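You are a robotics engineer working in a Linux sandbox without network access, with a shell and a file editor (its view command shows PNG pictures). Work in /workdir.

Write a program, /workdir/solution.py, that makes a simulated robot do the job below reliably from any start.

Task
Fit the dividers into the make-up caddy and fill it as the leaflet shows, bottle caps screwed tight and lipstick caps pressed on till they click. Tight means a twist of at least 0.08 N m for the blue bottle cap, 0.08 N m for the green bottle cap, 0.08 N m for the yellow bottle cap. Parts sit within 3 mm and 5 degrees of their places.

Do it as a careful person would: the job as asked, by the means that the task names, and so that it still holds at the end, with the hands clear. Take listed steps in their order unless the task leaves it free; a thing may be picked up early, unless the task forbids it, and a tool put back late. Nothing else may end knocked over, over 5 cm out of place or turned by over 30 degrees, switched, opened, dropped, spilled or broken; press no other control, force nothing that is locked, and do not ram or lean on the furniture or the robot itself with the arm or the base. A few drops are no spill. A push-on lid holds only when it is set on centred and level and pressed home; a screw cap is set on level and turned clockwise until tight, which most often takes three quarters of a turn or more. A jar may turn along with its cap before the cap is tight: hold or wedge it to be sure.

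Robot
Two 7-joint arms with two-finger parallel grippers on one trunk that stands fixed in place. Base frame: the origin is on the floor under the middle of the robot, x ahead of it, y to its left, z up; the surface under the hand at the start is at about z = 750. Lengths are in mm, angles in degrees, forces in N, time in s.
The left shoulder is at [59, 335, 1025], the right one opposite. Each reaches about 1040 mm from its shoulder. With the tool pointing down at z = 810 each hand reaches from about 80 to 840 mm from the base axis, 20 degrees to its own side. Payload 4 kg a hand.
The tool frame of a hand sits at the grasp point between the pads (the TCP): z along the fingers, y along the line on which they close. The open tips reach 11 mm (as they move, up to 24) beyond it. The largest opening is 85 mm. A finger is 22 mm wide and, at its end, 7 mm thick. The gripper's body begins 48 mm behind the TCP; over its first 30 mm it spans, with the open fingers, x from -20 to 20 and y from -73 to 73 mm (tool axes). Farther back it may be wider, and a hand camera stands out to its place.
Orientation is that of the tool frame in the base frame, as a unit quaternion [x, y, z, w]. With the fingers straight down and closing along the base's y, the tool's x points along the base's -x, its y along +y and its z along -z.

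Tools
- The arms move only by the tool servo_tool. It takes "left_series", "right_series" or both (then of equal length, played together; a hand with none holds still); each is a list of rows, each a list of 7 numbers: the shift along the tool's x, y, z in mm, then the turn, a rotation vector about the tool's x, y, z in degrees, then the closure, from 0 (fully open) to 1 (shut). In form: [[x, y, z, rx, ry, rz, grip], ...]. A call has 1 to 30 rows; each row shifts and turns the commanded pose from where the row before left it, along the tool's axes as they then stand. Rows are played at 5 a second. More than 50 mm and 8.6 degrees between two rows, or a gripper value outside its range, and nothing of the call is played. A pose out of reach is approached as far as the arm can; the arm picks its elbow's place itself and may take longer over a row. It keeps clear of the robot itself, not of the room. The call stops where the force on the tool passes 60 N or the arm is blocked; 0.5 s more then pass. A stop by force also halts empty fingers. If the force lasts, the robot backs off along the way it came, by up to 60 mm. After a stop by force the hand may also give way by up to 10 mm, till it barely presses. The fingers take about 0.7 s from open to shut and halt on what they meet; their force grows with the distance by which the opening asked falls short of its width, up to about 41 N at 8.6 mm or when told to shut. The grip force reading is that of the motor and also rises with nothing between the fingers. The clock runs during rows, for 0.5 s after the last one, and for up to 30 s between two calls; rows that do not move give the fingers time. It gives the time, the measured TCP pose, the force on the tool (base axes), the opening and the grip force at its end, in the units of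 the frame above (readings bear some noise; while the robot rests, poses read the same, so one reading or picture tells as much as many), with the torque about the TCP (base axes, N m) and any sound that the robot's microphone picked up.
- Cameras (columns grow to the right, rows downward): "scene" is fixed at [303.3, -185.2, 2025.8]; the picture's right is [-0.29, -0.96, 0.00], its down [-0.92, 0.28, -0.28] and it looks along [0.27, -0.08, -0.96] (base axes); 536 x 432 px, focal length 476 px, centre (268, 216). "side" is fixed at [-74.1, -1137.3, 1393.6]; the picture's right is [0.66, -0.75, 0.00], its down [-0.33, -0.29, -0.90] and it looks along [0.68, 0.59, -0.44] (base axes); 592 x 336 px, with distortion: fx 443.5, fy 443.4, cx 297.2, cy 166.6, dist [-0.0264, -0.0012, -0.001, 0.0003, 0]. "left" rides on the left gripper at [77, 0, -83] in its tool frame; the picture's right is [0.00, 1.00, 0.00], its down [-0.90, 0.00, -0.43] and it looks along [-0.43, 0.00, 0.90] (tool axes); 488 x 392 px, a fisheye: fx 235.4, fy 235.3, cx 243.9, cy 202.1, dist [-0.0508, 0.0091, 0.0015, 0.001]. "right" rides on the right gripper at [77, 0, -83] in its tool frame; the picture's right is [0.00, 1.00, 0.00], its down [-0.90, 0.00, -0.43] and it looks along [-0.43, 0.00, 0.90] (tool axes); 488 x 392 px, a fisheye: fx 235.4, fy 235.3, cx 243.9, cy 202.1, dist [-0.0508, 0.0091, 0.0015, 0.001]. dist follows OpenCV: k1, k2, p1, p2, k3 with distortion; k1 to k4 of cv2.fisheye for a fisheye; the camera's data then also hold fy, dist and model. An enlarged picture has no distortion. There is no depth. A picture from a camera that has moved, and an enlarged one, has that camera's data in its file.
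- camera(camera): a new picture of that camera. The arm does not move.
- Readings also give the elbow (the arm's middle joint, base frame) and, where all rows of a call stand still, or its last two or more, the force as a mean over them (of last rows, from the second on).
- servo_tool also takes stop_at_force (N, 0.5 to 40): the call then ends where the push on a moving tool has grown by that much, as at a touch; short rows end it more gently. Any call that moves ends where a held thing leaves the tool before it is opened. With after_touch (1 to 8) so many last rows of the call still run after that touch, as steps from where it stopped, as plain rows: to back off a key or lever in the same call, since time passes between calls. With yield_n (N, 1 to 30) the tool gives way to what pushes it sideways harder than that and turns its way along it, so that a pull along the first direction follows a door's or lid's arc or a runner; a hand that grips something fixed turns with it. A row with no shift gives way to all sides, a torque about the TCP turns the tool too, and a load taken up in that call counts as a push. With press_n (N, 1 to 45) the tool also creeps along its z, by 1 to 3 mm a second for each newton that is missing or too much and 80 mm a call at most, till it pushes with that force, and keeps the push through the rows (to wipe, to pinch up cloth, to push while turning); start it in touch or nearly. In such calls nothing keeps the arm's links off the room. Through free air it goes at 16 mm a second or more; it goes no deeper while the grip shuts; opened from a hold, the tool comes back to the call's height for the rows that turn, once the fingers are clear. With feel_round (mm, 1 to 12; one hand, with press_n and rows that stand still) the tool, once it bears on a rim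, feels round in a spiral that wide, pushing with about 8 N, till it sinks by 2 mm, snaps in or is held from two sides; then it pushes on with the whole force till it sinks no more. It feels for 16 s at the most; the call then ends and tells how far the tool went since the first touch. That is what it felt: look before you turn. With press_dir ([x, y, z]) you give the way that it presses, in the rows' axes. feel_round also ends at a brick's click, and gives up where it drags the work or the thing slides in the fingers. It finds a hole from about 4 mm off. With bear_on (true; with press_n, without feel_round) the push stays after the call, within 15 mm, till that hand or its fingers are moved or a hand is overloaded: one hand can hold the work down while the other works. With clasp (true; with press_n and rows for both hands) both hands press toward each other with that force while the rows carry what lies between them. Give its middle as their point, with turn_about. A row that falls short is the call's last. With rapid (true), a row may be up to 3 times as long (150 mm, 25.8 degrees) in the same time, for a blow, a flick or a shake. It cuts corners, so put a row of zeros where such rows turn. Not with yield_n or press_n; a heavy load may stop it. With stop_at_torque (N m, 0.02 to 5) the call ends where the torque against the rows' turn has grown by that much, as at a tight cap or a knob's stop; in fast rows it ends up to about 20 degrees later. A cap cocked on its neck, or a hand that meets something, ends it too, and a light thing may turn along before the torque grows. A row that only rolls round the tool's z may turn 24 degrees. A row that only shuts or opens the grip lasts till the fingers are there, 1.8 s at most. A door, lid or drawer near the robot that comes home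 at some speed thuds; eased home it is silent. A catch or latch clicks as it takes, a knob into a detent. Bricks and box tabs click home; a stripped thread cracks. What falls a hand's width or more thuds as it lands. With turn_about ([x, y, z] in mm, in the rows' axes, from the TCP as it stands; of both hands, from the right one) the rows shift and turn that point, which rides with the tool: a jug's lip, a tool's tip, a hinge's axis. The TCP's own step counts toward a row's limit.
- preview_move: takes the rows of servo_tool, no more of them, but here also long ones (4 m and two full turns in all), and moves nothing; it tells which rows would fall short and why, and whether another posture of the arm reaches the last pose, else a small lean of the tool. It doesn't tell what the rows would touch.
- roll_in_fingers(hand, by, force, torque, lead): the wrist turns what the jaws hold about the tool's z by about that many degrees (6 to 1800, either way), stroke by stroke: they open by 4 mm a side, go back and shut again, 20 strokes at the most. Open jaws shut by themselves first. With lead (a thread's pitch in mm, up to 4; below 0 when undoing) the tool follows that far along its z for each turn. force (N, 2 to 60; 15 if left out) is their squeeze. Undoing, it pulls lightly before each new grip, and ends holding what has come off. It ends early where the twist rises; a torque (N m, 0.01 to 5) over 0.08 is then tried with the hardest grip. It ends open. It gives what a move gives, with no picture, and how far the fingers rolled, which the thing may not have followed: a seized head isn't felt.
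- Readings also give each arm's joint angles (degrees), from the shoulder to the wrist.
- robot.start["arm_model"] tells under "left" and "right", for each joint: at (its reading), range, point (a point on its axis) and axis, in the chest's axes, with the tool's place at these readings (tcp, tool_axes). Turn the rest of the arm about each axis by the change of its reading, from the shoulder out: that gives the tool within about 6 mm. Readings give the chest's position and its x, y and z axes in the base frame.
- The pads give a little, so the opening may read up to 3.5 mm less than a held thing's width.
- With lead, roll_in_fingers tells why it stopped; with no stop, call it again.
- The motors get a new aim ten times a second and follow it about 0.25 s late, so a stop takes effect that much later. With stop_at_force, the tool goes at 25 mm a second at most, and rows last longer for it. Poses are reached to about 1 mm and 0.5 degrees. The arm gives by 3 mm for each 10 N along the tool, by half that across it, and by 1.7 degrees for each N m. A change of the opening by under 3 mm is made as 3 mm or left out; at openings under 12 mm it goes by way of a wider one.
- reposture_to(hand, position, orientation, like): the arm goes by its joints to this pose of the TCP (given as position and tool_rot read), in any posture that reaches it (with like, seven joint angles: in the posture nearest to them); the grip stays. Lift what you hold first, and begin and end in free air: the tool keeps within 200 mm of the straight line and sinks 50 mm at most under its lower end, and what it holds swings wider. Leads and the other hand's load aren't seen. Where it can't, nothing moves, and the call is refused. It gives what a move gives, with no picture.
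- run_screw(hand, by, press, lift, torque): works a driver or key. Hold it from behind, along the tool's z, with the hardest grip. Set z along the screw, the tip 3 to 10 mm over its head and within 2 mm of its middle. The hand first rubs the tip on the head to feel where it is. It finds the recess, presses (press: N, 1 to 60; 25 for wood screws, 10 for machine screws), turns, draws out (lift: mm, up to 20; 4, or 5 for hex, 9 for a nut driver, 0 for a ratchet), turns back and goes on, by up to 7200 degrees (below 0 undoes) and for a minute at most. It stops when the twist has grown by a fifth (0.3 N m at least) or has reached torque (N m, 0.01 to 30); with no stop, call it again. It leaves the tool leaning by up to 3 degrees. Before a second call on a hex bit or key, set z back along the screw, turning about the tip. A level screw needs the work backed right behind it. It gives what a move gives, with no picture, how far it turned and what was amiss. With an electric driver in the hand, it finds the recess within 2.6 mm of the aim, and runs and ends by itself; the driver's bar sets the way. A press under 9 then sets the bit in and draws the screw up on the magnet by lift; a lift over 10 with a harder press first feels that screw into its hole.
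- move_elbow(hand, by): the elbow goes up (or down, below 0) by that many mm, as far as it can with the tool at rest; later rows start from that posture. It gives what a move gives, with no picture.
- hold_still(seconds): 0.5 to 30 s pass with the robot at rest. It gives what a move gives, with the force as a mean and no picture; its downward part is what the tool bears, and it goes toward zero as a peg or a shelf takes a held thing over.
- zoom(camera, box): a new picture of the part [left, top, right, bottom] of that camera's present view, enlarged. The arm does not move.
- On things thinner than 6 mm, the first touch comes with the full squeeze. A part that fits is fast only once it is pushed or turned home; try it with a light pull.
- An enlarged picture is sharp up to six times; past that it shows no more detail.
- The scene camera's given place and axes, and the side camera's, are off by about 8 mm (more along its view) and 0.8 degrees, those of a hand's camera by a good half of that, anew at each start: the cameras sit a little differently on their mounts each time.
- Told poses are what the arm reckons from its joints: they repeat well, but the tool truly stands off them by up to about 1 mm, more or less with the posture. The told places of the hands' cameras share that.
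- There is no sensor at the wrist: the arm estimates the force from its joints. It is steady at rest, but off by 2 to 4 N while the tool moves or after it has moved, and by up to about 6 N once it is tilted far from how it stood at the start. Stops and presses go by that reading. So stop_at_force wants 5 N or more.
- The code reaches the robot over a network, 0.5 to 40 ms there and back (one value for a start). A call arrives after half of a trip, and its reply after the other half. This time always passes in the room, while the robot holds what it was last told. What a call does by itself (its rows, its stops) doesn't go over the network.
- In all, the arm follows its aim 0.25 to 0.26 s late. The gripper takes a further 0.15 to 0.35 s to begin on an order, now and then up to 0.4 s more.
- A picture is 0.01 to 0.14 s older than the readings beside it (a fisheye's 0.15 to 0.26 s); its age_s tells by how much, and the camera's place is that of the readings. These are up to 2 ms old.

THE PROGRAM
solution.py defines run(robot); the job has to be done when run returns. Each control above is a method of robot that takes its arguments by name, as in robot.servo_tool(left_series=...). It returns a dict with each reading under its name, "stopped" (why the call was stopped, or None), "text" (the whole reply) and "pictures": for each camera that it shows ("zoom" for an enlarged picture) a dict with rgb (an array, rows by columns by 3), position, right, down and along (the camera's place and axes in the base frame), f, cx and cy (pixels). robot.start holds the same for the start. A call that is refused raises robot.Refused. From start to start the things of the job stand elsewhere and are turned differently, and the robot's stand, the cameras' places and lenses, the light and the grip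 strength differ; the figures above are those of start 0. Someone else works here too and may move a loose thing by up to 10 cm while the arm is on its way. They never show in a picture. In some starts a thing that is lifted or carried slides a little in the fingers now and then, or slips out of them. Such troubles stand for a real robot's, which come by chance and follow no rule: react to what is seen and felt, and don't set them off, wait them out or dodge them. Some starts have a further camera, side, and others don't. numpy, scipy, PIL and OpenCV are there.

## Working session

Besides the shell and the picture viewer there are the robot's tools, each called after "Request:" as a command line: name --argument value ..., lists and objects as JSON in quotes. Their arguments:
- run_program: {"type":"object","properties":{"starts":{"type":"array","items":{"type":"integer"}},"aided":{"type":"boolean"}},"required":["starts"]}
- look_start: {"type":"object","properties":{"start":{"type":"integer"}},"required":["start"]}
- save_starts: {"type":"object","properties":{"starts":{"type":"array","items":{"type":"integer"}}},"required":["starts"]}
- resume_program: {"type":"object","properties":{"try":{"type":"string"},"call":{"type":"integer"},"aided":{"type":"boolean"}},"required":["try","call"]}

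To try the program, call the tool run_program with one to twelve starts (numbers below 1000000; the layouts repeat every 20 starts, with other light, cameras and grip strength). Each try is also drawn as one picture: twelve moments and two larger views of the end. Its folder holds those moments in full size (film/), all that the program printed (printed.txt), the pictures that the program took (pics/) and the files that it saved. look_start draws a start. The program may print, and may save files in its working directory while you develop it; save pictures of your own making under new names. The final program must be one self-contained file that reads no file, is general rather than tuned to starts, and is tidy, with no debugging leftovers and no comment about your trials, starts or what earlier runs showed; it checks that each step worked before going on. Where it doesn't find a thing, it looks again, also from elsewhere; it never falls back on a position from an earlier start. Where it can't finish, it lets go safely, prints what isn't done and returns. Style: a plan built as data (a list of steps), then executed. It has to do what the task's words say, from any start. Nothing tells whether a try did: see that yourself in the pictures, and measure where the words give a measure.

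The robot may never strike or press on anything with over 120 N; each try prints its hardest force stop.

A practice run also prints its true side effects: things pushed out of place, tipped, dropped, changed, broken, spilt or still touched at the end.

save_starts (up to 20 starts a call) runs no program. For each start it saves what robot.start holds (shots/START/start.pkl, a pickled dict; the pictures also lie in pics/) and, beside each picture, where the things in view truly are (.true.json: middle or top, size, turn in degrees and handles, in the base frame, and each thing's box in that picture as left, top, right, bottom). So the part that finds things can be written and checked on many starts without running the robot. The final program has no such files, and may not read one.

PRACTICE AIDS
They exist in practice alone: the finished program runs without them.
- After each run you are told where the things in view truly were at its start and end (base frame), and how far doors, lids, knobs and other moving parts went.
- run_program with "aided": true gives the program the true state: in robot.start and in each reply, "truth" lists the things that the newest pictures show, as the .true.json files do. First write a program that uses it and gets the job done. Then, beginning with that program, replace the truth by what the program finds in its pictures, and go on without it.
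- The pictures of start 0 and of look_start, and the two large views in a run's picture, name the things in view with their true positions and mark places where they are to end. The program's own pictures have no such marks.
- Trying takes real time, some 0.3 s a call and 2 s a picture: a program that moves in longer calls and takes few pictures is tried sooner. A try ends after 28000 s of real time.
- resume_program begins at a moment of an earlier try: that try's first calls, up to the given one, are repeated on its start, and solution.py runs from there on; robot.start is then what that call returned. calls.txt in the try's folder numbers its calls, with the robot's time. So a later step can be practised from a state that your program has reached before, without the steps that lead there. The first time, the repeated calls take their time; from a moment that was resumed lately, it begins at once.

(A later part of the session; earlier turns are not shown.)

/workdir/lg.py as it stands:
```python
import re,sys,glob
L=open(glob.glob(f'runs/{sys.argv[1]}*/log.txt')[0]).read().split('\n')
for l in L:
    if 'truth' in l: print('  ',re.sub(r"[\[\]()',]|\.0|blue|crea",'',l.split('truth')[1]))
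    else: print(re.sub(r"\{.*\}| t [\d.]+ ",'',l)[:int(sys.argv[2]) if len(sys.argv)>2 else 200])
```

```bash
cd /workdir && python3 lg.py 026_start5 260 2>/dev/null | awk '/\[320\] marks/,/\[331\]/' | cut -c1-260; python3 lg.py 026_start5 220 2>/dev/null | awk '/\[90\] marks/,/\[110\]/' | cut -c1-230
```

```text
[320] marks 8 pink short divider [0.004, 0.004, 0.376, 0.005] tilt 85.57 true 90
[320] plan pink short divider cpu 42
[320]   plan -> None
[320] plan pink short divider cpu 42
[320]   plan -> ('left', 'lean', 4, 'twist', -103, 49)
[320] hand_over pink short divider cpu 43
[320] take pink short divider cpu 43
[321]    l 1 [363.4 320.2 861.7] F [2.1 0.  0.1] Mz -0.1 w 48.0 0.1 j7 45.3 E [ 170.  577. 1348.] 
[322]    l 16 [344.1 237.4 797.2] F [ 0.4  0.6 -2. ] Mz 0.03 w 48.0 0.1 j7 43.4 E [ 334.  456. 1319.] 
[324] fit 56 pink short divider views 1 score 0.9 moved [ 0.5  0.6 -0. ] [-0. -0.  0.] at [355.6 261.9 751.3] err [-0.4  0.9 -0.7] yaw 9.78 tilt 85.57 90
[325]    l 2 [346.8 239.3 797.6] F [ 0.6  0.1 -1.5] Mz -0.01 w 48.0 0.0 j7 43.8 E [ 334.  455. 1319.] 
[326]    l 6 [343.8 239.4 772.9] F [2.  2.1 0.5] Mz 0.21 w 48.0 0.2 j7 38.5 E [ 349.  446. 1308.] 
[327]    l 1 [345.1 238.4 776. ] F [ 2.7 -1.   8.9] Mz -0.1 w 28.8 10.0 j7 39.1 E [ 347.  446. 1310.] 
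[328]    l 1 [344.9 238.5 776.2] F [ 1.2  0.5 -1.7] Mz -0.02 w 48.5 0.0 j7 39.2 E [ 347.  446. 1310.] 
[329]    l 4 [346.  240.  793.9] F [ 0.7  1.3 -2.2] Mz -0.11 w 48.5 0.1 j7 43.4 E [ 336.  452. 1318.] 
[330]    l 2 [346.6 239.9 797.3] F [ 0.9  0.8 -2. ] Mz -0.03 w 48.5 0.1 j7 44.4 E [ 334.  454. 1320.] 
[330] FAULT the pink short divider is not between the fingers
[332]    l 8 [346.6 239.4 874.1] F [ 2.   1.9 -1.7] Mz -0.2 w 48.5 0.0 j7 55.2 E [ 277.  470. 1358.] 
[332] find_again pink short divider cpu 43
[333]    l 8 [405.1 341.4 872. ] F [ 3.1  1.4 -2. ] Mz -0.14 w 48.5 0.0 j7 77.6 E [ 190.  671. 1235.] 
[334]    l 1 [405.1 341.2 872. ] F [ 3.1  1.1 -1.8] Mz -0.15 w 85.2 0.0 j7 77.6 E [ 191.  671. 1235.] 
[337]    l 6 [312.8 319.9 862.2] F [ 2.  -0.2 -1.5] Mz -0.12 w 85.2 0.0 j7 74.5 E [ 190.  613. 1308.] 
[340]    l 6 [392.5 270.9 873.3] F [ 2.2  1.4 -2. ] Mz 0.08 w 85.2 0.1 j7 45.1 E [ 251.  486. 1366.] 
[342] found 7 pink short divider score 0.97 at [350.8 263.3 752.3] tilt 92.92 true ([352.0, 264.0, 752.0], 90)
[342] STEP second short divider++++
[342] examine pink short divider cpu 43
[343]    l 5 [296.9 326.3 863.8] F [ 4.2  1.7 -0.5] Mz -0.16 w 85.2 0.2 j7 73.6 E [ 114.  676. 1258.] 
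[346]    l 8 [358.2 272.  861.2] F [ 0.5  0.8 -2.4] Mz 0.03 w 85.2 0.1 j7 27.7 E [ 227.  454. 1391.] 
[348] fit 57 pink short divider views 2 score 0.89 moved [ 1.2 -0.3 -0.9] [3.  6.5 0.1] at [352.  263.1 751.4] err [-0.  -0.9 -0.6] yaw 5.6 tilt 85.83 90
[348] orient pink short divider cpu 43
[349]    l 3 [359.1 322.8 862.1] F [ 2.3  0.2 -1.8] Mz -0.04 w 85.2 0.0 j7 49.1 E [ 163.  567. 1357.] 
[351] fit 58 pink short divider views 1 score 0.95 moved [-0.4  0.5 -0. ] [ 0. -0. -0.] at [351.5 263.6 751.4] err [-0.5 -0.4 -0.6] yaw 5.58 tilt 85.83 90
[351] marks 9 pink short divider [0.377, 0.004, 0.004, 0.004] tilt 85.83 true 90
[351] plan pink short divider cpu 43
[351]   plan -> None
[351] plan pink short divider cpu 43
[351]   plan -> ('left', 'lean', 4, 'twist', -104, 49)
[351] hand_over pink short divider cpu 44
[351] take pink short divider cpu 44
[352]    l 1 [359.2 322.6 862.1] F [ 2.3  0.3 -1.9] Mz -0.04 w 48.5 0.0 j7 49.0 E [ 164.  567. 1357.] 
[353]    l 16 [340.5 240.3 797.4] F [ 2.4  1.1 -1.4] Mz 0.16 w 48.5 0.0 j7 44.8 E [ 326.  447. 1329.] 
[355] fit 59 pink short divider views 1 score 0.89 moved [0.5 0.6 0. ] [-0. -0.  0.] at [352.  264.2 751.4] err [ 0.   0.2 -0.6] yaw 5.6 tilt 85.83 90
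[356]    l 2 [341.5 241.6 797.6] F [ 2.3  1.6 -1.2] Mz 0.2 w 48.5 0.1 j7 45.1 E [ 326.  448. 1329.] 
[357]    l 6 [339.8 241.8 773.2] F [2.2 2.8 2.3] Mz 0.13 w 48.5 0.9 j7 41.0 E [ 344.  439. 1316.] 
[358]    l 1 [341.2 240.6 776.3] F [ 3.4 -1.8 11.5] Mz -0.01 w 27.6 13.1 j7 42.2 E [ 342.  440. 1317.] 
[359]    l 1 [341.2 240.7 776.2] F [ 1.5  0.6 -1.1] Mz 0.04 w 48.0 0.1 j7 42.2 E [ 343.  440. 1317.] 
[360]    l 4 [339.9 242.7 793.7] F [ 0.8 -1.1 -2.1] Mz -0.09 w 48.0 0.1 j7 44.7 E [ 327.  447. 1328.] 
[361]    l 2 [341.4 241.9 797.3] F [ 1.3 -0.5 -1.7] Mz -0.11 w 48.0 0.0 j7 44.9 E [ 324.  446. 1331.] 
[361] FAULT the pink short divider is not between the fingers
[363]    l 8 [341.2 242.4 873.9] F [ 1.5  1.5 -0.6] Mz -0.07 w 48.0 0.2 j7 56.8 E [ 263.  465. 1368.] 
[363] find_again pink short divider cpu 44
[364]    l 8 [344.4 358.3 871.6] F [ 3.1  1.1 -1.6] Mz -0.16 w 48.0 0.0 j7 81.2 E [ 129.  677. 1254.] 
[365]    l 1 [344.4 358.2 871.6] F [ 3.   1.  -1.6] Mz -0.15 w 85.2 0.0 j7 81.2 E [ 129.  677. 1254.] 
[368]    l 8 [337.8 285.8 873.8] F [ 1.8  1.5 -1.3] Mz 0.03 w 85.2 0.1 j7 61.5 E [ 215.  500. 1377.] 
[371]    l 4 [443.5 286.  862. ] F [ 2.7  0.2 -2.8] Mz -0.16 w 85.2 0.0 j7 79.0 E [ 291.  573. 1279.] 
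[373] found 8 pink short divider score 0.96 at [354.1 262.  751.7] tilt 92.96 true ([355.0, 262.0, 752.0], 90)
[373] STEP second short divider+++++
[373] examine pink short divider cpu 44
[374]    l 5 [321.7 346.  863.1] F [ 3.1  0.5 -1.1] Mz -0.08 w 85.2 0.1 j7 82.2 E [ 172.  619. 1309.] 
[377]    l 6 [388.  270.5 861.3] F [ 1.2  1.1 -2. ] Mz 0.02 w 85.2 0.2 j7 45.0 E [ 253.  472. 1371.] 
[379] fit 60 pink short divider views 2 score 0.9 moved [ 0.7 -0.2 -0.3] [3.9 6.  0.1] at [354.7 261.8 751.4] err [-0.3 -0.2 -0.6] yaw 5.49 tilt 85.82 90
[379] orient pink short divider cpu 44
[380]    l 3 [380.2 320.7 862.6] F [ 1.8 -0.1 -2.8] Mz -0.02 w 85.2 0.1 j7 66.5 E [ 202.  585. 1328.] 
[382] fit 61 pink short divider views 1 score 0.96 moved [-0.5  0.6 -0. ] [ 0.  -0.  -0.1] at [354.2 262.3 751.4] err [-0.8  0.3 -0.6] yaw 5.44 tilt 85.82 90
[382] marks 10 pink short divider [0.373, 0.004, 0.005, 0.004] tilt 85.82 true 90
[382] plan pink short divider cpu 44
[382]   plan -> None
[382] plan pink short divider cpu 44
[382]   plan -> ('left', 'lean', 4, 'twist', -107, 49)
[382] hand_over pink short divider cpu 44
[382] take pink short divider cpu 44
[383]    l 1 [380.3 320.7 862.7] F [ 1.7 -0.2 -2.7] Mz 0.0 w 48.0 0.1 j7 66.5 E [ 202.  585. 1328.] 
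[384]    l 14 [342.2 239.9 796.6] F [ 2.1  0.2 -0.7] Mz -0.03 w 48.0 0.2 j7 48.8 E [ 327.  445. 1329.] 
[386] fit 62 pink short divider views 1 score 0.9 moved [ 0.3  0.6 -0. ] [-0. -0.  0.] at [354.5 262.9 751.4] err [-0.5  0.9 -0.6] yaw 5.46 tilt 85.82 90
[387]    l 2 [342.3 239.8 798. ] F [ 2.2  1.  -1.6] Mz 0.03 w 48.0 0.0 j7 48.2 E [ 325.  444. 1332.] 
[388]    l 6 [341.5 242.  773.2] F [ 1.8 -0.1  3.3] Mz 0.09 w 48.0 1.0 j7 44.5 E [ 343.  437. 1317.] 
[389]    l 1 [343.5 240.6 775.7] F [ 3.  -1.6  9.8] Mz 0.0 w 28.8 10.0 j7 45.1 E [ 342.  436. 1318.] 
[390]    l 1 [343.6 240.5 776.2] F [ 1.7  0.8 -1. ] Mz 0.05 w 48.5 0.0 j7 45.1 E [ 342.  436. 1319.] 
[391]    l 4 [340.6 241.5 793.7] F [ 1.6  0.  -1.6] Mz -0.02 w 48.5 0.0 j7 48.2 E [ 327.  442. 1330.] 
[392]    l 2 [342.3 239.8 798.3] F [ 0.5  0.1 -1.9] Mz -0.03 w 48.5 0.1 j7 48.3 E [ 324.  441. 1333.] 
[392] FAULT the pink short divider is not between the fingers
[394]    l 8 [341.2 240.3 874.3] F [ 1.9  0.7 -1.6] Mz -0.05 w 48.5 0.0 j7 60.1 E [ 262.  460. 1370.] 
[394] find_again pink short divider cpu 45
[395]    l 7 [302.7 350.2 871.1] F [ 1.6  0.1 -1.8] Mz -0.13 w 48.5 0.0 j7 71.9 E [ 114.  599. 1344.] 
[396]    l 1 [302.8 350.1 871.2] F [ 1.7  0.2 -1.7] Mz -0.12 w 85.2 0.0 j7 71.9 E [ 115.  599. 1344.] 
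[399]    l 4 [367.5 268.2 873.1] F [ 1.8  0.2 -2.1] Mz -0.14 w 85.2 0.0 j7 46.6 E [ 230.  463. 1386.] 
[402]    l 4 [424.  350.6 862.3] F [ 2.1  0.1 -1.7] Mz -0.01 w 85.2 0.1 j7 72.1 E [ 217.  597. 1309.] 
[404] find_all pink short divider cpu 45
[405]    l 9 [370.9 339.9 930.2] F [ 1.8  1.7 -1.1] Mz -0.08 w 85.2 0.1 j7 27.6 E [ 137.  443. 1423.] 
[406]    r 16 [ 480.6 -212.2  959.2] F [ 0.3  1.8 -0.7] Mz -0.16 w 16.1 0.2 j7 85.4 E [ 227. -375. 1408.] 
[407]    r 1 [ 480.6 -212.3  959.3] F [ 0.3  1.8 -0.9] Mz -0.16 w 85.2 0.2 j7 85.4 E [ 227. -375. 1409.] 
[410]    r 6 [480.4 -44.5 960.3] F [ 1.2  1.8 -1.1] Mz -0.12 w 85.2 0.1 j7 72.3 E [ 299. -270. 1366.] 
[413]    r 16 [ 369.3 -339.6  929.3] F [-0.8  2.  -0.4] Mz 0.04 w 85.2 0.0 j7 41.6 E [ 128. -384. 1437.] 
[414]    l 16 [480.  246.5 959.8] F [ 2.9  0.1 -1.8] Mz 0.07 w 85.2 0.0 j7 80.9 E [ 247.  439. 1386.] 
[417]    l 6 [479.3  76.8 960.6] F [ 1.4  1.9 -1.6] Mz -0.06 w 85.2 0.1 j7 68.1 E [ 323.  315. 1353.] 
[420]    l 21 [596.8 -26.1 959.6] F [ 1.1  1.1 -1.2] Mz 0.01 w 85.2 0.1 j7 -56.2 E [ 336.  223. 1324.] 
[423]    l 6 [593.6 154.4 960.4] F [ 2.8  1.3 -2.3] Mz -0.12 w 85.2 0.1 j7 -45.2 E [ 293.  346. 1375.] 
[426]    l 9 [370.  340.5 930. ] F [ 2.1 -0.3 -0.7] Mz -0.01 w 85.2 0.0 j7 25.7 E [ 139.  453. 1419.] 
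[427]    r 9 [ 601.9 -185.1  959.2] F [-0.3  1.2 -0.9] Mz -0.08 w 85.2 0.1 j7 -32.1 E [ 271. -320. 1389.] 
[430]    r 6 [ 604.  -366.2  959. ] F [-0.5  1.4 -0.7] Mz -0.03 w 85.2 0.0 j7 -7.9 E [ 244. -408. 1395.] 
[432] found 9 cream caddy score 0.38 at [956.8 -48.6 772.5] tilt 0.0 true ([365.0, 0.0, 769.0], 0)
[432] found 10 wood full rack score 0.42 at [700.1 105.5 776.4] tilt 0.3 true None
[432] found 11 pink short divider score 0.98 at [351.1 264.3 752.4] tilt 92.83 true ([352.0, 264.0, 752.0], 90)
[432] found 12 red lipstick cap score 0.29 at [ 530.7 -486.2  774.4] tilt 12.17 true ([531.0, -488.0, 773.0], 0)
[432] STEP second short divider++++++
[432] examine pink short divider cpu 55
[433]    r 19 [266.7 257.  861.5] F [-2.6 -4.4  0.8] Mz -0.21 w 85.2 0.0 j7 -38.8 E [ 236.  -87. 1320.] 
[436]    r 8 [368.6 172.6 864.1] F [-1.4  0.9 -0.6] Mz 0.02 w 85.2 0.1 j7 -10.2 E [ 327. -220. 1331.] 
[438] fit 63 pink short divider views 2 score 0.91 moved [ 0.9 -0.4 -0.9] [4.5 5.8 0.2] at [352.  263.9 751.5] err [ 0.  -0.1 -0.5] yaw 4.97 tilt 85.5 90
[438] orient pink short divider cpu 55
[439]    r 3 [360.3 217.4 862.7] F [ 0.4 -0.1  0.2] Mz -0.01 w 85.2 0.1 j7 -2.0 E [ 314. -141. 1302.] 
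[441] fit 64 pink short divider views 1 score 0.97 moved [-0.6  0.3 -0. ] [-0.  -0.  -0.1] at [351.4 264.3 751.5] err [-0.6  0.3 -0.5] yaw 4.91 tilt 85.5 90
[441] marks 11 pink short divider [0.406, 0.003, 0.004, 0.004] tilt 85.5 true 90
[441] plan pink short divider cpu 55
[441]   plan -> None
[441] plan pink short divider cpu 55
[441]   plan -> ('left', 'lean', 4, 'twist', -109, 49)
[441] hand_over pink short divider cpu 55
[441] take pink short divider cpu 55
[442]    r 16 [ 369.  -340.1  930.3] F [-0.3  2.4  0. ] Mz -0.01 w 85.2 0.1 j7 38.5 E [ 129. -397. 1434.] 
[443]    l 1 [370.2 340.  930.2] F [ 1.7  0.6 -1.3] Mz 0.06 w 48.5 0.1 j7 25.6 E [ 139.  453. 1419.] 
[444]    l 16 [339.1 242.2 797.4] F [ 2.   0.4 -2.1] Mz 0.04 w 48.5 0.1 j7 47.4 E [ 333.  456. 1320.] 
[446] fit 65 pink short divider views 1 score 0.88 moved [0.7 0.8 0. ] [-0.  -0.  -0.1] at [352.1 265.1 751.5] err [ 0.1  1.1 -0.5] yaw 4.81 tilt 85.5 90
[447]    l 2 [340.2 243.1 797.6] F [ 1.4 -0.3 -2.7] Mz 0.14 w 48.5 0.1 j7 47.7 E [ 332.  457. 1320.] 
[448]    l 6 [338.2 244.3 773.4] F [1.8 2.  1.5] Mz 0.09 w 48.5 0.1 j7 43.5 E [ 349.  448. 1307.] 
[449]    l 1 [339.6 243.1 775.9] F [4.1 1.4 8.9] Mz 0.0 w 28.8 10.0 j7 43.9 E [ 347.  448. 1309.] 
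[450]    l 1 [339.3 243.  776.4] F [ 2.   1.3 -0.9] Mz 0.03 w 48.5 0.1 j7 43.8 E [ 347.  448. 1310.] 
[451]    l 4 [339.2 243.8 793.3] F [ 1.2  1.1 -1.9] Mz -0.04 w 48.5 0.2 j7 47.6 E [ 334.  456. 1319.] 
[452]    l 2 [340.3 243.4 798.1] F [ 2.2  1.7 -1.4] Mz 0.02 w 48.5 0.0 j7 48.0 E [ 331.  455. 1322.] 
[452] FAULT the pink short divider is not between the fingers
[454]    l 8 [340.1 243.6 874.4] F [ 0.9  0.8 -2.2] Mz -0.04 w 48.5 0.1 j7 59.3 E [ 272.  472. 1360.] 
[454] find_again pink short divider cpu 55
[455]    l 3 [367.3 266.5 872.5] F [ 1.1  1.2 -0.8] Mz 0.0 w 48.5 0.0 j7 58.1 E [ 251.  498. 1360.] 
[456]    l 1 [367.2 266.3 872.5] F [ 1.4  0.7 -0.4] Mz 0.0 w 85.2 0.0 j7 57.8 E [ 250.  496. 1362.] 
[459]    l 4 [446.5 323.2 862.4] F [ 1.6  0.  -2.6] Mz -0.04 w 85.2 0.2 j7 83.0 E [ 274.  597. 1270.] 
[462]    l 6 [311.7 343.7 863.1] F [ 4.2  0.5 -0.9] Mz -0.21 w 85.2 0.1 j7 79.0 E [ 113.  676. 1258.] 
[464] find_all pink short divider cpu 56
[465]    l 11 [370.4 340.5 929.4] F [ 1.7  1.  -1.1] Mz -0.11 w 85.2 0.0 j7 26.0 E [ 139.  451. 1420.] 
[466]    r 16 [ 480.5 -286.7  959.2] F [ 0.1  2.5 -0.8] Mz -0.2 w 85.2 0.0 j7 95.4 E [ 191. -412. 1416.] 
[469]    r 6 [ 479.9 -115.3  958.7] F [ 2.   1.2 -0.7] Mz -0.15 w 85.2 0.1 j7 74.7 E [ 281. -324. 1383.] 
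[472]    r 16 [ 369.8 -339.9  930.6] F [-0.7  1.3  1.1] Mz 0.04 w 85.2 0.1 j7 39.9 E [ 129. -390. 1436.] 
[473]    l 16 [480.1 174.  959.6] F [ 0.3  1.1 -1. ] Mz -0.1 w 85.2 0.1 j7 72.8 E [ 295.  397. 1368.] 
[476]    l 6 [479.5   3.7 958.6] F [1.4 0.2 0.3] Mz 0.11 w 85.2 0.1 j7 65.3 E [ 346.  254. 1324.] 
[479]    l 21 [598.7 -98.8 960. ] F [ 2.   0.7 -1.6] Mz 0.02 w 85.2 0.1 j7 -58.7 E [ 351.  165. 1280.] 
[482]    l 6 [595.5  82.  960.3] F [ 2.   1.6 -0.7] Mz -0.1 w 85.2 0.1 j7 -53.5 E [ 323.  313. 1353.] 
[485]    l 10 [369.7 339.4 930.2] F [ 2.2 -0.1 -0.8] Mz 0.07 w 85.2 0.1 j7 17.9 E [ 147.  488. 1405.] 
[486]    r 9 [ 602.  -258.2  959.6] F [0.7 1.2 0.2] Mz -0.07 w 85.2 0.0 j7 -23.3 E [ 258. -359. 1395.] 
[489]    r 6 [ 605.8 -438.4  960.2] F [ 0.3  1.6 -1.1] Mz -0.08 w 85.2 0.0 j7 0.7 E [ 240. -442. 1388.] 
[491] found 13 wood full rack score 0.41 at [699.8 105.7 777.3] tilt 0.72 true None
[491] found 14 pink short divider score 0.97 at [348.5 266.1 752.1] tilt 89.88 true ([349.0, 266.0, 752.0], 90)
[491] found 15 red lipstick cap score 0.45 at [ 531.7 -489.   772.8] tilt 5.3 true ([531.0, -488.0, 773.0], 0)
[491] STEP second short divider+++++++
[491] examine pink short divider cpu 64
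[492]    r 21 [264.1 259.1 864.3] F [-2.   0.9  0.7] Mz -0.01 w 85.2 0.1 j7 -38.1 E [ 238.  -85. 1317.] 
[495]    r 6 [365.  174.2 863.5] F [-1.   0.1  0.3] Mz -0.04 w 85.2 0.2 j7 -11.7 E [ 323. -218. 1333.] 
[497] fit 66 pink short divider views 2 score 0.93 moved [ 0.4 -0.3 -0.3] [3.1 3.4 0.1] at [348.9 265.8 751.8] err [-0.1 -0.2 -0.2] yaw 5.82 tilt 85.33 90
[497] orient pink short divider cpu 64
[498]    r 3 [357.8 218.2 861.5] F [-0.3  0.6  0.4] Mz -0.01 w 85.2 0.0 j7 -3.0 E [ 314. -140. 1302.] 
[500] fit 67 pink short divider views 1 score 0.95 moved [-0.8  0.2 -0. ] [ 0.  -0.  -0.1] at [348.2 266.  751.8] err [-0.8 -0.  -0.2] yaw 5.77 tilt 85.33 90
[500] marks 12 pink short divider [0.395, 0.004, 0.004, 0.003] tilt 85.33 true 90
[500] plan pink short divider cpu 64
[500]   plan -> None
[500] plan pink short divider cpu 64
[500]   plan -> ('left', 'lean', 5, 'twist', -110, 49)
[500] hand_over pink short divider cpu 64
[500] take pink short divider cpu 64
[501]    r 16 [ 367.8 -339.5  930. ] F [-1.5  1.6  0.5] Mz 0.06 w 85.2 0.1 j7 38.0 E [ 127. -398. 1435.] 
[502]    l 1 [369.5 339.2 930.1] F [ 2.2  0.9 -2.5] Mz -0.02 w 48.5 0.0 j7 17.8 E [ 147.  488. 1405.] 
[503]    l 17 [335.7 244.9 797.2] F [ 3.  -0.1 -1.4] Mz 0.05 w 48.5 0.0 j7 43.6 E [ 347.  479. 1295.] 
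[505] fit 68 pink short divider views 1 score 0.88 moved [ 0.7  0.7 -0. ] [-0.  -0.  -0.1] at [348.8 266.7 751.8] err [-0.2  0.7 -0.2] yaw 5.69 tilt 85.33 90
[506]    l 2 [336.4 245.  798.1] F [ 2.1 -0.4 -1.3] Mz -0.04 w 48.5 0.1 j7 44.4 E [ 345.  482. 1295.] 
[507]    l 6 [334.8 246.1 773.4] F [-0.1  1.4 -0.8] Mz 0.16 w 48.5 0.3 j7 39.8 E [ 361.  472. 1282.] 
< truncated lines 173-439 >
... [346.8 239.3 797.6] F [ 0.6  0.1 -1.5] Mz -0.01 w 48.0 0.0 j7 43.8 E [ 334.  455. 1319.] 
[326]    l 6 [343.8 239.4 772.9] F [2.  2.1 0.5] Mz 0.21 w 48.0 0.2 j7 38.5 E [ 349.  446. 1308.] 
[327]    l 1 [345.1 238.4 776. ] F [ 2.7 -1.   8.9] Mz -0.1 w 28.8 10.0 j7 39.1 E [ 347.  446. 1310.] 
[328]    l 1 [344.9 238.5 776.2] F [ 1.2  0.5 -1.7] Mz -0.02 w 48.5 0.0 j7 39.2 E [ 347.  446. 1310.] 
[329]    l 4 [346.  240.  793.9] F [ 0.7  1.3 -2.2] Mz -0.11 w 48.5 0.1 j7 43.4 E [ 336.  452. 1318.] 
[330]    l 2 [346.6 239.9 797.3] F [ 0.9  0.8 -2. ] Mz -0.03 w 48.5 0.1 j7 44.4 E [ 334.  454. 1320.] 
[330] FAULT the pink short divider is not between the fingers
[332]    l 8 [346.6 239.4 874.1] F [ 2.   1.9 -1.7] Mz -0.2 w 48.5 0.0 j7 55.2 E [ 277.  470. 1358.] 
[332] find_again pink short divider cpu 43
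[333]    l 8 [405.1 341.4 872. ] F [ 3.1  1.4 -2. ] Mz -0.14 w 48.5 0.0 j7 77.6 E [ 190.  671. 1235.] 
[334]    l 1 [405.1 341.2 872. ] F [ 3.1  1.1 -1.8] Mz -0.15 w 85.2 0.0 j7 77.6 E [ 191.  671. 1235.] 
[337]    l 6 [312.8 319.9 862.2] F [ 2.  -0.2 -1.5] Mz -0.12 w 85.2 0.0 j7 74.5 E [ 190.  613. 1308.] 
[340]    l 6 [392.5 270.9 873.3] F [ 2.2  1.4 -2. ] Mz 0.08 w 85.2 0.1 j7 45.1 E [ 251.  486. 1366.] 
[342] found 7 pink short divider score 0.97 at [350.8 263.3 752.3] tilt 92.92 true ([352.0, 264.0, 752.0], 90)
[342] STEP second short divider++++
[342] examine pink short divider cpu 43
[343]    l 5 [296.9 326.3 863.8] F [ 4.2  1.7 -0.5] Mz -0.16 w 85.2 0.2 j7 73.6 E [ 114.  676. 1258.] 
[346]    l 8 [358.2 272.  861.2] F [ 0.5  0.8 -2.4] Mz 0.03 w 85.2 0.1 j7 27.7 E [ 227.  454. 1391.] 
[348] fit 57 pink short divider views 2 score 0.89 moved [ 1.2 -0.3 -0.9] [3.  6.5 0.1] at [352.  263.1 751.4] err [-0.  -0.9 -0.6] yaw 5.6 tilt 85.83 90
[348] orient pink short divider cpu 43
[349]    l 3 [359.1 322.8 862.1] F [ 2.3  0.2 -1.8] Mz -0.04 w 85.2 0.0 j7 49.1 E [ 163.  567. 1357.] 
[351] fit 58 pink short divider views 1 score 0.95 moved [-0.4  0.5 -0. ] [ 0. -0. -0.] at [351.5 263.6 751.4] err [-0.5 -0.4 -0.6] yaw 5.58 tilt 85.83 90
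[351] marks 9 pink short divider [0.377, 0.004, 0.004, 0.004] tilt 85.83 true 90
[351] plan pink short divider cpu 43
[351]   plan -> None
[351] plan pink short divider cpu 43
[351]   plan -> ('left', 'lean', 4, 'twist', -104, 49)
[351] hand_over pink short divider cpu 44
[351] take pink short divider cpu 44
[352]    l 1 [359.2 322.6 862.1] F [ 2.3  0.3 -1.9] Mz -0.04 w 48.5 0.0 j7 49.0 E [ 164.  567. 1357.] 
[353]    l 16 [340.5 240.3 797.4] F [ 2.4  1.1 -1.4] Mz 0.16 w 48.5 0.0 j7 44.8 E [ 326.  447. 1329.] 
[355] fit 59 pink short divider views 1 score 0.89 moved [0.5 0.6 0. ] [-0. -0.  0.] at [352.  264.2 751.4] err [ 0.   0.2 -0.6] yaw 5.6 tilt 85.83 90
[356]    l 2 [341.5 241.6 797.6] F [ 2.3  1.6 -1.2] Mz 0.2 w 48.5 0.1 j7 45.1 E [ 326.  448. 1329.] 
[357]    l 6 [339.8 241.8 773.2] F [2.2 2.8 2.3] Mz 0.13 w 48.5 0.9 j7 41.0 E [ 344.  439. 1316.] 
[358]    l 1 [341.2 240.6 776.3] F [ 3.4 -1.8 11.5] Mz -0.01 w 27.6 13.1 j7 42.2 E [ 342.  440. 1317.] 
[359]    l 1 [341.2 240.7 776.2] F [ 1.5  0.6 -1.1] Mz 0.04 w 48.0 0.1 j7 42.2 E [ 343.  440. 1317.] 
[360]    l 4 [339.9 242.7 793.7] F [ 0.8 -1.1 -2.1] Mz -0.09 w 48.0 0.1 j7 44.7 E [ 327.  447. 1328.] 
[361]    l 2 [341.4 241.9 797.3] F [ 1.3 -0.5 -1.7] Mz -0.11 w 48.0 0.0 j7 44.9 E [ 324.  446. 1331.] 
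[361] FAULT the pink short divider is not between the fingers
[363]    l 8 [341.2 242.4 873.9] F [ 1.5  1.5 -0.6] Mz -0.07 w 48.0 0.2 j7 56.8 E [ 263.  465. 1368.] 
[363] find_again pink short divider cpu 44
[364]    l 8 [344.4 358.3 871.6] F [ 3.1  1.1 -1.6] Mz -0.16 w 48.0 0.0 j7 81.2 E [ 129.  677. 1254.] 
[365]    l 1 [344.4 358.2 871.6] F [ 3.   1.  -1.6] Mz -0.15 w 85.2 0.0 j7 81.2 E [ 129.  677. 1254.] 
[368]    l 8 [337.8 285.8 873.8] F [ 1.8  1.5 -1.3] Mz 0.03 w 85.2 0.1 j7 61.5 E [ 215.  500. 1377.] 
[371]    l 4 [443.5 286.  862. ] F [ 2.7  0.2 -2.8] Mz -0.16 w 85.2 0.0 j7 79.0 E [ 291.  573. 1279.] 
[373] found 8 pink short divider score 0.96 at [354.1 262.  751.7] tilt 92.96 true ([355.0, 262.0, 752.0], 90)
[373] STEP second short divider+++++
[373] examine pink short divider cpu 44
[374]    l 5 [321.7 346.  863.1] F [ 3.1  0.5 -1.1] Mz -0.08 w 85.2 0.1 j7 82.2 E [ 172.  619. 1309.] 
[377]    l 6 [388.  270.5 861.3] F [ 1.2  1.1 -2. ] Mz 0.02 w 85.2 0.2 j7 45.0 E [ 253.  472. 1371.] 
[379] fit 60 pink short divider views 2 score 0.9 moved [ 0.7 -0.2 -0.3] [3.9 6.  0.1] at [354.7 261.8 751.4] err [-0.3 -0.2 -0.6] yaw 5.49 tilt 85.82 90
[379] orient pink short divider cpu 44
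[380]    l 3 [380.2 320.7 862.6] F [ 1.8 -0.1 -2.8] Mz -0.02 w 85.2 0.1 j7 66.5 E [ 202.  585. 1328.] 
[382] fit 61 pink short divider views 1 score 0.96 moved [-0.5  0.6 -0. ] [ 0.  -0.  -0.1] at [354.2 262.3 751.4] err [-0.8  0.3 -0.6] yaw 5.44 tilt 85.82 90
[382] marks 10 pink short divider [0.373, 0.004, 0.005, 0.004] tilt 85.82 true 90
[382] plan pink short divider cpu 44
[382]   plan -> None
[382] plan pink short divider cpu 44
[382]   plan -> ('left', 'lean', 4, 'twist', -107, 49)
[382] hand_over pink short divider cpu 44
[382] take pink short divider cpu 44
[383]    l 1 [380.3 320.7 862.7] F [ 1.7 -0.2 -2.7] Mz 0.0 w 48.0 0.1 j7 66.5 E [ 202.  585. 1328.] 
[384]    l 14 [342.2 239.9 796.6] F [ 2.1  0.2 -0.7] Mz -0.03 w 48.0 0.2 j7 48.8 E [ 327.  445. 1329.] 
[386] fit 62 pink short divider views 1 score 0.9 moved [ 0.3  0.6 -0. ] [-0. -0.  0.] at [354.5 262.9 751.4] err [-0.5  0.9 -0.6] yaw 5.46 tilt 85.82 90
[387]    l 2 [342.3 239.8 798. ] F [ 2.2  1.  -1.6] Mz 0.03 w 48.0 0.0 j7 48.2 E [ 325.  444. 1332.] 
[388]    l 6 [341.5 242.  773.2] F [ 1.8 -0.1  3.3] Mz 0.09 w 48.0 1.0 j7 44.5 E [ 343.  437. 1317.] 
[389]    l 1 [343.5 240.6 775.7] F [ 3.  -1.6  9.8] Mz 0.0 w 28.8 10.0 j7 45.1 E [ 342.  436. 1318.] 
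[390]    l 1 [343.6 240.5 776.2] F [ 1.7  0.8 -1. ] Mz 0.05 w 48.5 0.0 j7 45.1 E [ 342.  436. 1319.] 
[391]    l 4 [340.6 241.5 793.7] F [ 1.6  0.  -1.6] Mz -0.02 w 48.5 0.0 j7 48.2 E [ 327.  442. 1330.] 
[392]    l 2 [342.3 239.8 798.3] F [ 0.5  0.1 -1.9] Mz -0.03 w 48.5 0.1 j7 48.3 E [ 324.  441. 1333.] 
[392] FAULT the pink short divider is not between the fingers
[394]    l 8 [341.2 240.3 874.3] F [ 1.9  0.7 -1.6] Mz -0.05 w 48.5 0.0 j7 60.1 E [ 262.  460. 1370.] 
[394] find_again pink short divider cpu 45
[395]    l 7 [302.7 350.2 871.1] F [ 1.6  0.1 -1.8] Mz -0.13 w 48.5 0.0 j7 71.9 E [ 114.  599. 1344.] 
[396]    l 1 [302.8 350.1 871.2] F [ 1.7  0.2 -1.7] Mz -0.12 w 85.2 0.0 j7 71.9 E [ 115.  599. 1344.] 
[399]    l 4 [367.5 268.2 873.1] F [ 1.8  0.2 -2.1] Mz -0.14 w 85.2 0.0 j7 46.6 E [ 230.  463. 1386.] 
[402]    l 4 [424.  350.6 862.3] F [ 2.1  0.1 -1.7] Mz -0.01 w 85.2 0.1 j7 72.1 E [ 217.  597. 1309.] 
[404] find_all pink short divider cpu 45
[405]    l 9 [370.9 339.9 930.2] F [ 1.8  1.7 -1.1] Mz -0.08 w 85.2 0.1 j7 27.6 E [ 137.  443. 1423.] 
[406]    r 16 [ 480.6 -212.2  959.2] F [ 0.3  1.8 -0.7] Mz -0.16 w 16.1 0.2 j7 85.4 E [ 227. -375. 1408.] 
[407]    r 1 [ 480.6 -212.3  959.3] F [ 0.3  1.8 -0.9] Mz -0.16 w 85.2 0.2 j7 85.4 E [ 227. -375. 1409.] 
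[410]    r 6 [480.4 -44.5 960.3] F [ 1.2  1.8 -1.1] Mz -0.12 w 85.2 0.1 j7 72.3 E [ 299. -270. 1366.] 
[413]    r 16 [ 369.3 -339.6  929.3] F [-0.8  2.  -0.4] Mz 0.04 w 85.2 0.0 j7 41.6 E [ 128. -384. 1437.] 
[414]    l 16 [480.  246.5 959.8] F [ 2.9  0.1 -1.8] Mz 0.07 w 85.2 0.0 j7 80.9 E [ 247.  439. 1386.] 
[417]    l 6 [479.3  76.8 960.6] F [ 1.4  1.9 -1.6] Mz -0.06 w 85.2 0.1 j7 68.1 E [ 323.  315. 1353.] 
[420]    l 21 [596.8 -26.1 959.6] F [ 1.1  1.1 -1.2] Mz 0.01 w 85.2 0.1 j7 -56.2 E [ 336.  223. 1324.] 
[423]    l 6 [593.6 154.4 960.4] F [ 2.8  1.3 -2.3] Mz -0.12 w 85.2 0.1 j7 -45.2 E [ 293.  346. 1375.] 
[426]    l 9 [370.  340.5 930. ] F [ 2.1 -0.3 -0.7] Mz -0.01 w 85.2 0.0 j7 25.7 E [ 139.  453. 1419.] 
[427]    r 9 [ 601.9 -185.1  959.2] F [-0.3  1.2 -0.9] Mz -0.08 w 85.2 0.1 j7 -32.1 E [ 271. -320. 1389.] 
[430]    r 6 [ 604.  -366.2  959. ] F [-0.5  1.4 -0.7] Mz -0.03 w 85.2 0.0 j7 -7.9 E [ 244. -408. 1395.] 
[432] found 9 cream caddy score 0.38 at [956.8 -48.6 772.5] tilt 0.0 true ([365.0, 0.0, 769.0], 0)
[432] found 10 wood full rack score 0.42 at [700.1 105.5 776.4] tilt 0.3 true None
[432] found 11 pink short divider score 0.98 at [351.1 264.3 752.4] tilt 92.83 true ([352.0, 264.0, 752.0], 90)
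[432] found 12 red lipstick cap score 0.29 at [ 530.7 -486.2  774.4] tilt 12.17 true ([531.0, -488.0, 773.0], 0)
[432] STEP second short divider++++++
[432] examine pink short divider cpu 55
[433]    r 19 [266.7 257.  861.5] F [-2.6 -4.4  0.8] Mz -0.21 w 85.2 0.0 j7 -38.8 E [ 236.  -87. 1320.] 
[436]    r 8 [368.6 172.6 864.1] F [-1.4  0.9 -0.6] Mz 0.02 w 85.2 0.1 j7 -10.2 E [ 327. -220. 1331.] 
[438] fit 63 pink short divider views 2 score 0.91 moved [ 0.9 -0.4 -0.9] [4.5 5.8 0.2] at [352.  263.9 751.5] err [ 0.  -0.1 -0.5] yaw 4.97 tilt 85.5 90
[438] orient pink short divider cpu 55
[439]    r 3 [360.3 217.4 862.7] F [ 0.4 -0.1  0.2] Mz -0.01 w 85.2 0.1 j7 -2.0 E [ 314. -141. 1302.] 
[441] fit 64 pink short divider views 1 score 0.97 moved [-0.6  0.3 -0. ] [-0.  -0.  -0.1] at [351.4 264.3 751.5] err [-0.6  0.3 -0.5] yaw 4.91 tilt 85.5 90
[441] marks 11 pink short divider [0.406, 0.003, 0.004, 0.004] tilt 85.5 true 90
[441] plan pink short divider cpu 55
[441]   plan -> None
[441] plan pink short divider cpu 55
[441]   plan -> ('left', 'lean', 4, 'twist', -109, 49)
[441] hand_over pink short divider cpu 55
[441] take pink short divider cpu 55
[442]    r 16 [ 369.  -340.1  930.3] F [-0.3  2.4  0. ] Mz -0.01 w 85.2 0.1 j7 38.5 E [ 129. -397. 1434.] 
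[443]    l 1 [370.2 340.  930.2] F [ 1.7  0.6 -1.3] Mz 0.06 w 48.5 0.1 j7 25.6 E [ 139.  453. 1419.] 
[444]    l 16 [339.1 242.2 797.4] F [ 2.   0.4 -2.1] Mz 0.04 w 48.5 0.1 j7 47.4 E [ 333.  456. 1320.] 
[446] fit 65 pink short divider views 1 score 0.88 moved [0.7 0.8 0. ] [-0.  -0.  -0.1] at [352.1 265.1 751.5] err [ 0.1  1.1 -0.5] yaw 4.81 tilt 85.5 90
[447]    l 2 [340.2 243.1 797.6] F [ 1.4 -0.3 -2.7] Mz 0.14 w 48.5 0.1 j7 47.7 E [ 332.  457. 1320.] 
[448]    l 6 [338.2 244.3 773.4] F [1.8 2.  1.5] Mz 0.09 w 48.5 0.1 j7 43.5 E [ 349.  448. 1307.] 
[449]    l 1 [339.6 243.1 775.9] F [4.1 1.4 8.9] Mz 0.0 w 28.8 10.0 j7 43.9 E [ 347.  448. 1309.] 
[450]    l 1 [339.3 243.  776.4] F [ 2.   1.3 -0.9] Mz 0.03 w 48.5 0.1 j7 43.8 E [ 347.  448. 1310.] 
[451]    l 4 [339.2 243.8 793.3] F [ 1.2  1.1 -1.9] Mz -0.04 w 48.5 0.2 j7 47.6 E [ 334.  456. 1319.] 
[452]    l 2 [340.3 243.4 798.1] F [ 2.2  1.7 -1.4] Mz 0.02 w 48.5 0.0 j7 48.0 E [ 331.  455. 1322.] 
[452] FAULT the pink short divider is not between the fingers
[454]    l 8 [340.1 243.6 874.4] F [ 0.9  0.8 -2.2] Mz -0.04 w 48.5 0.1 j7 59.3 E [ 272.  472. 1360.] 
[454] find_again pink short divider cpu 55
[455]    l 3 [367.3 266.5 872.5] F [ 1.1  1.2 -0.8] Mz 0.0 w 48.5 0.0 j7 58.1 E [ 251.  498. 1360.] 
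[456]    l 1 [367.2 266.3 872.5] F [ 1.4  0.7 -0.4] Mz 0.0 w 85.2 0.0 j7 57.8 E [ 250.  496. 1362.] 
[459]    l 4 [446.5 323.2 862.4] F [ 1.6  0.  -2.6] Mz -0.04 w 85.2 0.2 j7 83.0 E [ 274.  597. 1270.] 
[462]    l 6 [311.7 343.7 863.1] F [ 4.2  0.5 -0.9] Mz -0.21 w 85.2 0.1 j7 79.0 E [ 113.  676. 1258.] 
[464] find_all pink short divider cpu 56
[465]    l 11 [370.4 340.5 929.4] F [ 1.7  1.  -1.1] Mz -0.11 w 85.2 0.0 j7 26.0 E [ 139.  451. 1420.] 
[466]    r 16 [ 480.5 -286.7  959.2] F [ 0.1  2.5 -0.8] Mz -0.2 w 85.2 0.0 j7 95.4 E [ 191. -412. 1416.] 
[469]    r 6 [ 479.9 -115.3  958.7] F [ 2.   1.2 -0.7] Mz -0.15 w 85.2 0.1 j7 74.7 E [ 281. -324. 1383.] 
[472]    r 16 [ 369.8 -339.9  930.6] F [-0.7  1.3  1.1] Mz 0.04 w 85.2 0.1 j7 39.9 E [ 129. -390. 1436.] 
[473]    l 16 [480.1 174.  959.6] F [ 0.3  1.1 -1. ] Mz -0.1 w 85.2 0.1 j7 72.8 E [ 295.  397. 1368.] 
[476]    l 6 [479.5   3.7 958.6] F [1.4 0.2 0.3] Mz 0.11 w 85.2 0.1 j7 65.3 E [ 346.  254. 1324.] 
[479]    l 21 [598.7 -98.8 960. ] F [ 2.   0.7 -1.6] Mz 0.02 w 85.2 0.1 j7 -58.7 E [ 351.  165. 1280.] 
[482]    l 6 [595.5  82.  960.3] F [ 2.   1.6 -0.7] Mz -0.1 w 85.2 0.1 j7 -53.5 E [ 323.  313. 1353.] 
[485]    l 10 [369.7 339.4 930.2] F [ 2.2 -0.1 -0.8] Mz 0.07 w 85.2 0.1 j7 17.9 E [ 147.  488. 1405.] 
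[486]    r 9 [ 602.  -258.2  959.6] F [0.7 1.2 0.2] Mz -0.07 w 85.2 0.0 j7 -23.3 E [ 258. -359. 1395.] 
[489]    r 6 [ 605.8 -438.4  960.2] F [ 0.3  1.6 -1.1] Mz -0.08 w 85.2 0.0 j7 0.7 E [ 240. -442. 1388.] 
[491] found 13 wood full rack score 0.41 at [699.8 105.7 777.3] tilt 0.72 true None
[491] found 14 pink short divider score 0.97 at [348.5 266.1 752.1] tilt 89.88 true ([349.0, 266.0, 752.0], 90)
[491] found 15 red lipstick cap score 0.45 at [ 531.7 -489.   772.8] tilt 5.3 true ([531.0, -488.0, 773.0], 0)
[491] STEP second short divider+++++++
[491] examine pink short divider cpu 64
[492]    r 21 [264.1 259.1 864.3] F [-2.   0.9  0.7] Mz -0.01 w 85.2 0.1 j7 -38.1 E [ 238.  -85. 1317.] 
[495]    r 6 [365.  174.2 863.5] F [-1.   0.1  0.3] Mz -0.04 w 85.2 0.2 j7 -11.7 E [ 323. -218. 1333.] 
[497] fit 66 pink short divider views 2 score 0.93 moved [ 0.4 -0.3 -0.3] [3.1 3.4 0.1] at [348.9 265.8 751.8] err [-0.1 -0.2 -0.2] yaw 5.82 tilt 85.33 90
[497] orient pink short divider cpu 64
[498]    r 3 [357.8 218.2 861.5] F [-0.3  0.6  0.4] Mz -0.01 w 85.2 0.0 j7 -3.0 E [ 314. -140. 1302.] 
[500] fit 67 pink short divider views 1 score 0.95 moved [-0.8  0.2 -0. ] [ 0.  -0.  -0.1] at [348.2 266.  751.8] err [-0.8 -0.  -0.2] yaw 5.77 tilt 85.33 90
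[500] marks 12 pink short divider [0.395, 0.004, 0.004, 0.003] tilt 85.33 true 90
[500] plan pink short divider cpu 64
[500]   plan -> None
[500] plan pink short divider cpu 64
[500]   plan -> ('left', 'lean', 5, 'twist', -110, 49)
[500] hand_over pink short divider cpu 64
[500] take pink short divider cpu 64
[501]    r 16 [ 367.8 -339.5  930. ] F [-1.5  1.6  0.5] Mz 0.06 w 85.2 0.1 j7 38.0 E [ 127. -398. 1435.] 
[502]    l 1 [369.5 339.2 930.1] F [ 2.2  0.9 -2.5] Mz -0.02 w 48.5 0.0 j7 17.8 E [ 147.  488. 1405.] 
[503]    l 17 [335.7 244.9 797.2] F [ 3.  -0.1 -1.4] Mz 0.05 w 48.5 0.0 j7 43.6 E [ 347.  479. 1295.] 
[505] fit 68 pink short divider views 1 score 0.88 moved [ 0.7  0.7 -0. ] [-0.  -0.  -0.1] at [348.8 266.7 751.8] err [-0.2  0.7 -0.2] yaw 5.69 tilt 85.33 90
[506]    l 2 [336.4 245.  798.1] F [ 2.1 -0.4 -1.3] Mz -0.04 w 48.5 0.1 j7 44.4 E [ 345.  482. 1295.] 
[507]    l 6 [334.8 246.1 773.4] F [-0.1  1.4 -0.8] Mz 0.16 w 48.5 0.3 j7 39.8 E [ 361.  472. 1282.] 
[508]    l 1 [336.  245.1 776.2] F [ 3.9 -0.3  6.7] Mz -0.03 w 28.1 8.1 j7 40.4 E [ 360.  472. 1283.] 
[509]    l 1 [335.8 245.2 776.5] F [ 1.9  1.5 -1.1] Mz -0.05 w 48.0 0.1 j7 40.3 E [ 360.  472. 1284.] 
[510]    l 4 [335.2 245.9 794.9] F [ 2.3  0.2 -1.4] Mz -0.16 w 48.0 0.0 j7 44.3 E [ 346.  479. 1295.] 
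[511]    l 2 [336.5 245.3 797.6] F [ 2.4  0.5 -0.2] Mz 0.02 w 48.0 0.1 j7 45.1 E [ 343.  482. 1296.] 
[511] FAULT the pink short divider is not between the fingers
[512]    l 17 [369.4 340.3 930.8] F [ 2.   1.2 -2.3] Mz 0.04 w 48.0 0.1 j7 18.5 E [ 144.  484. 1408.] 
```

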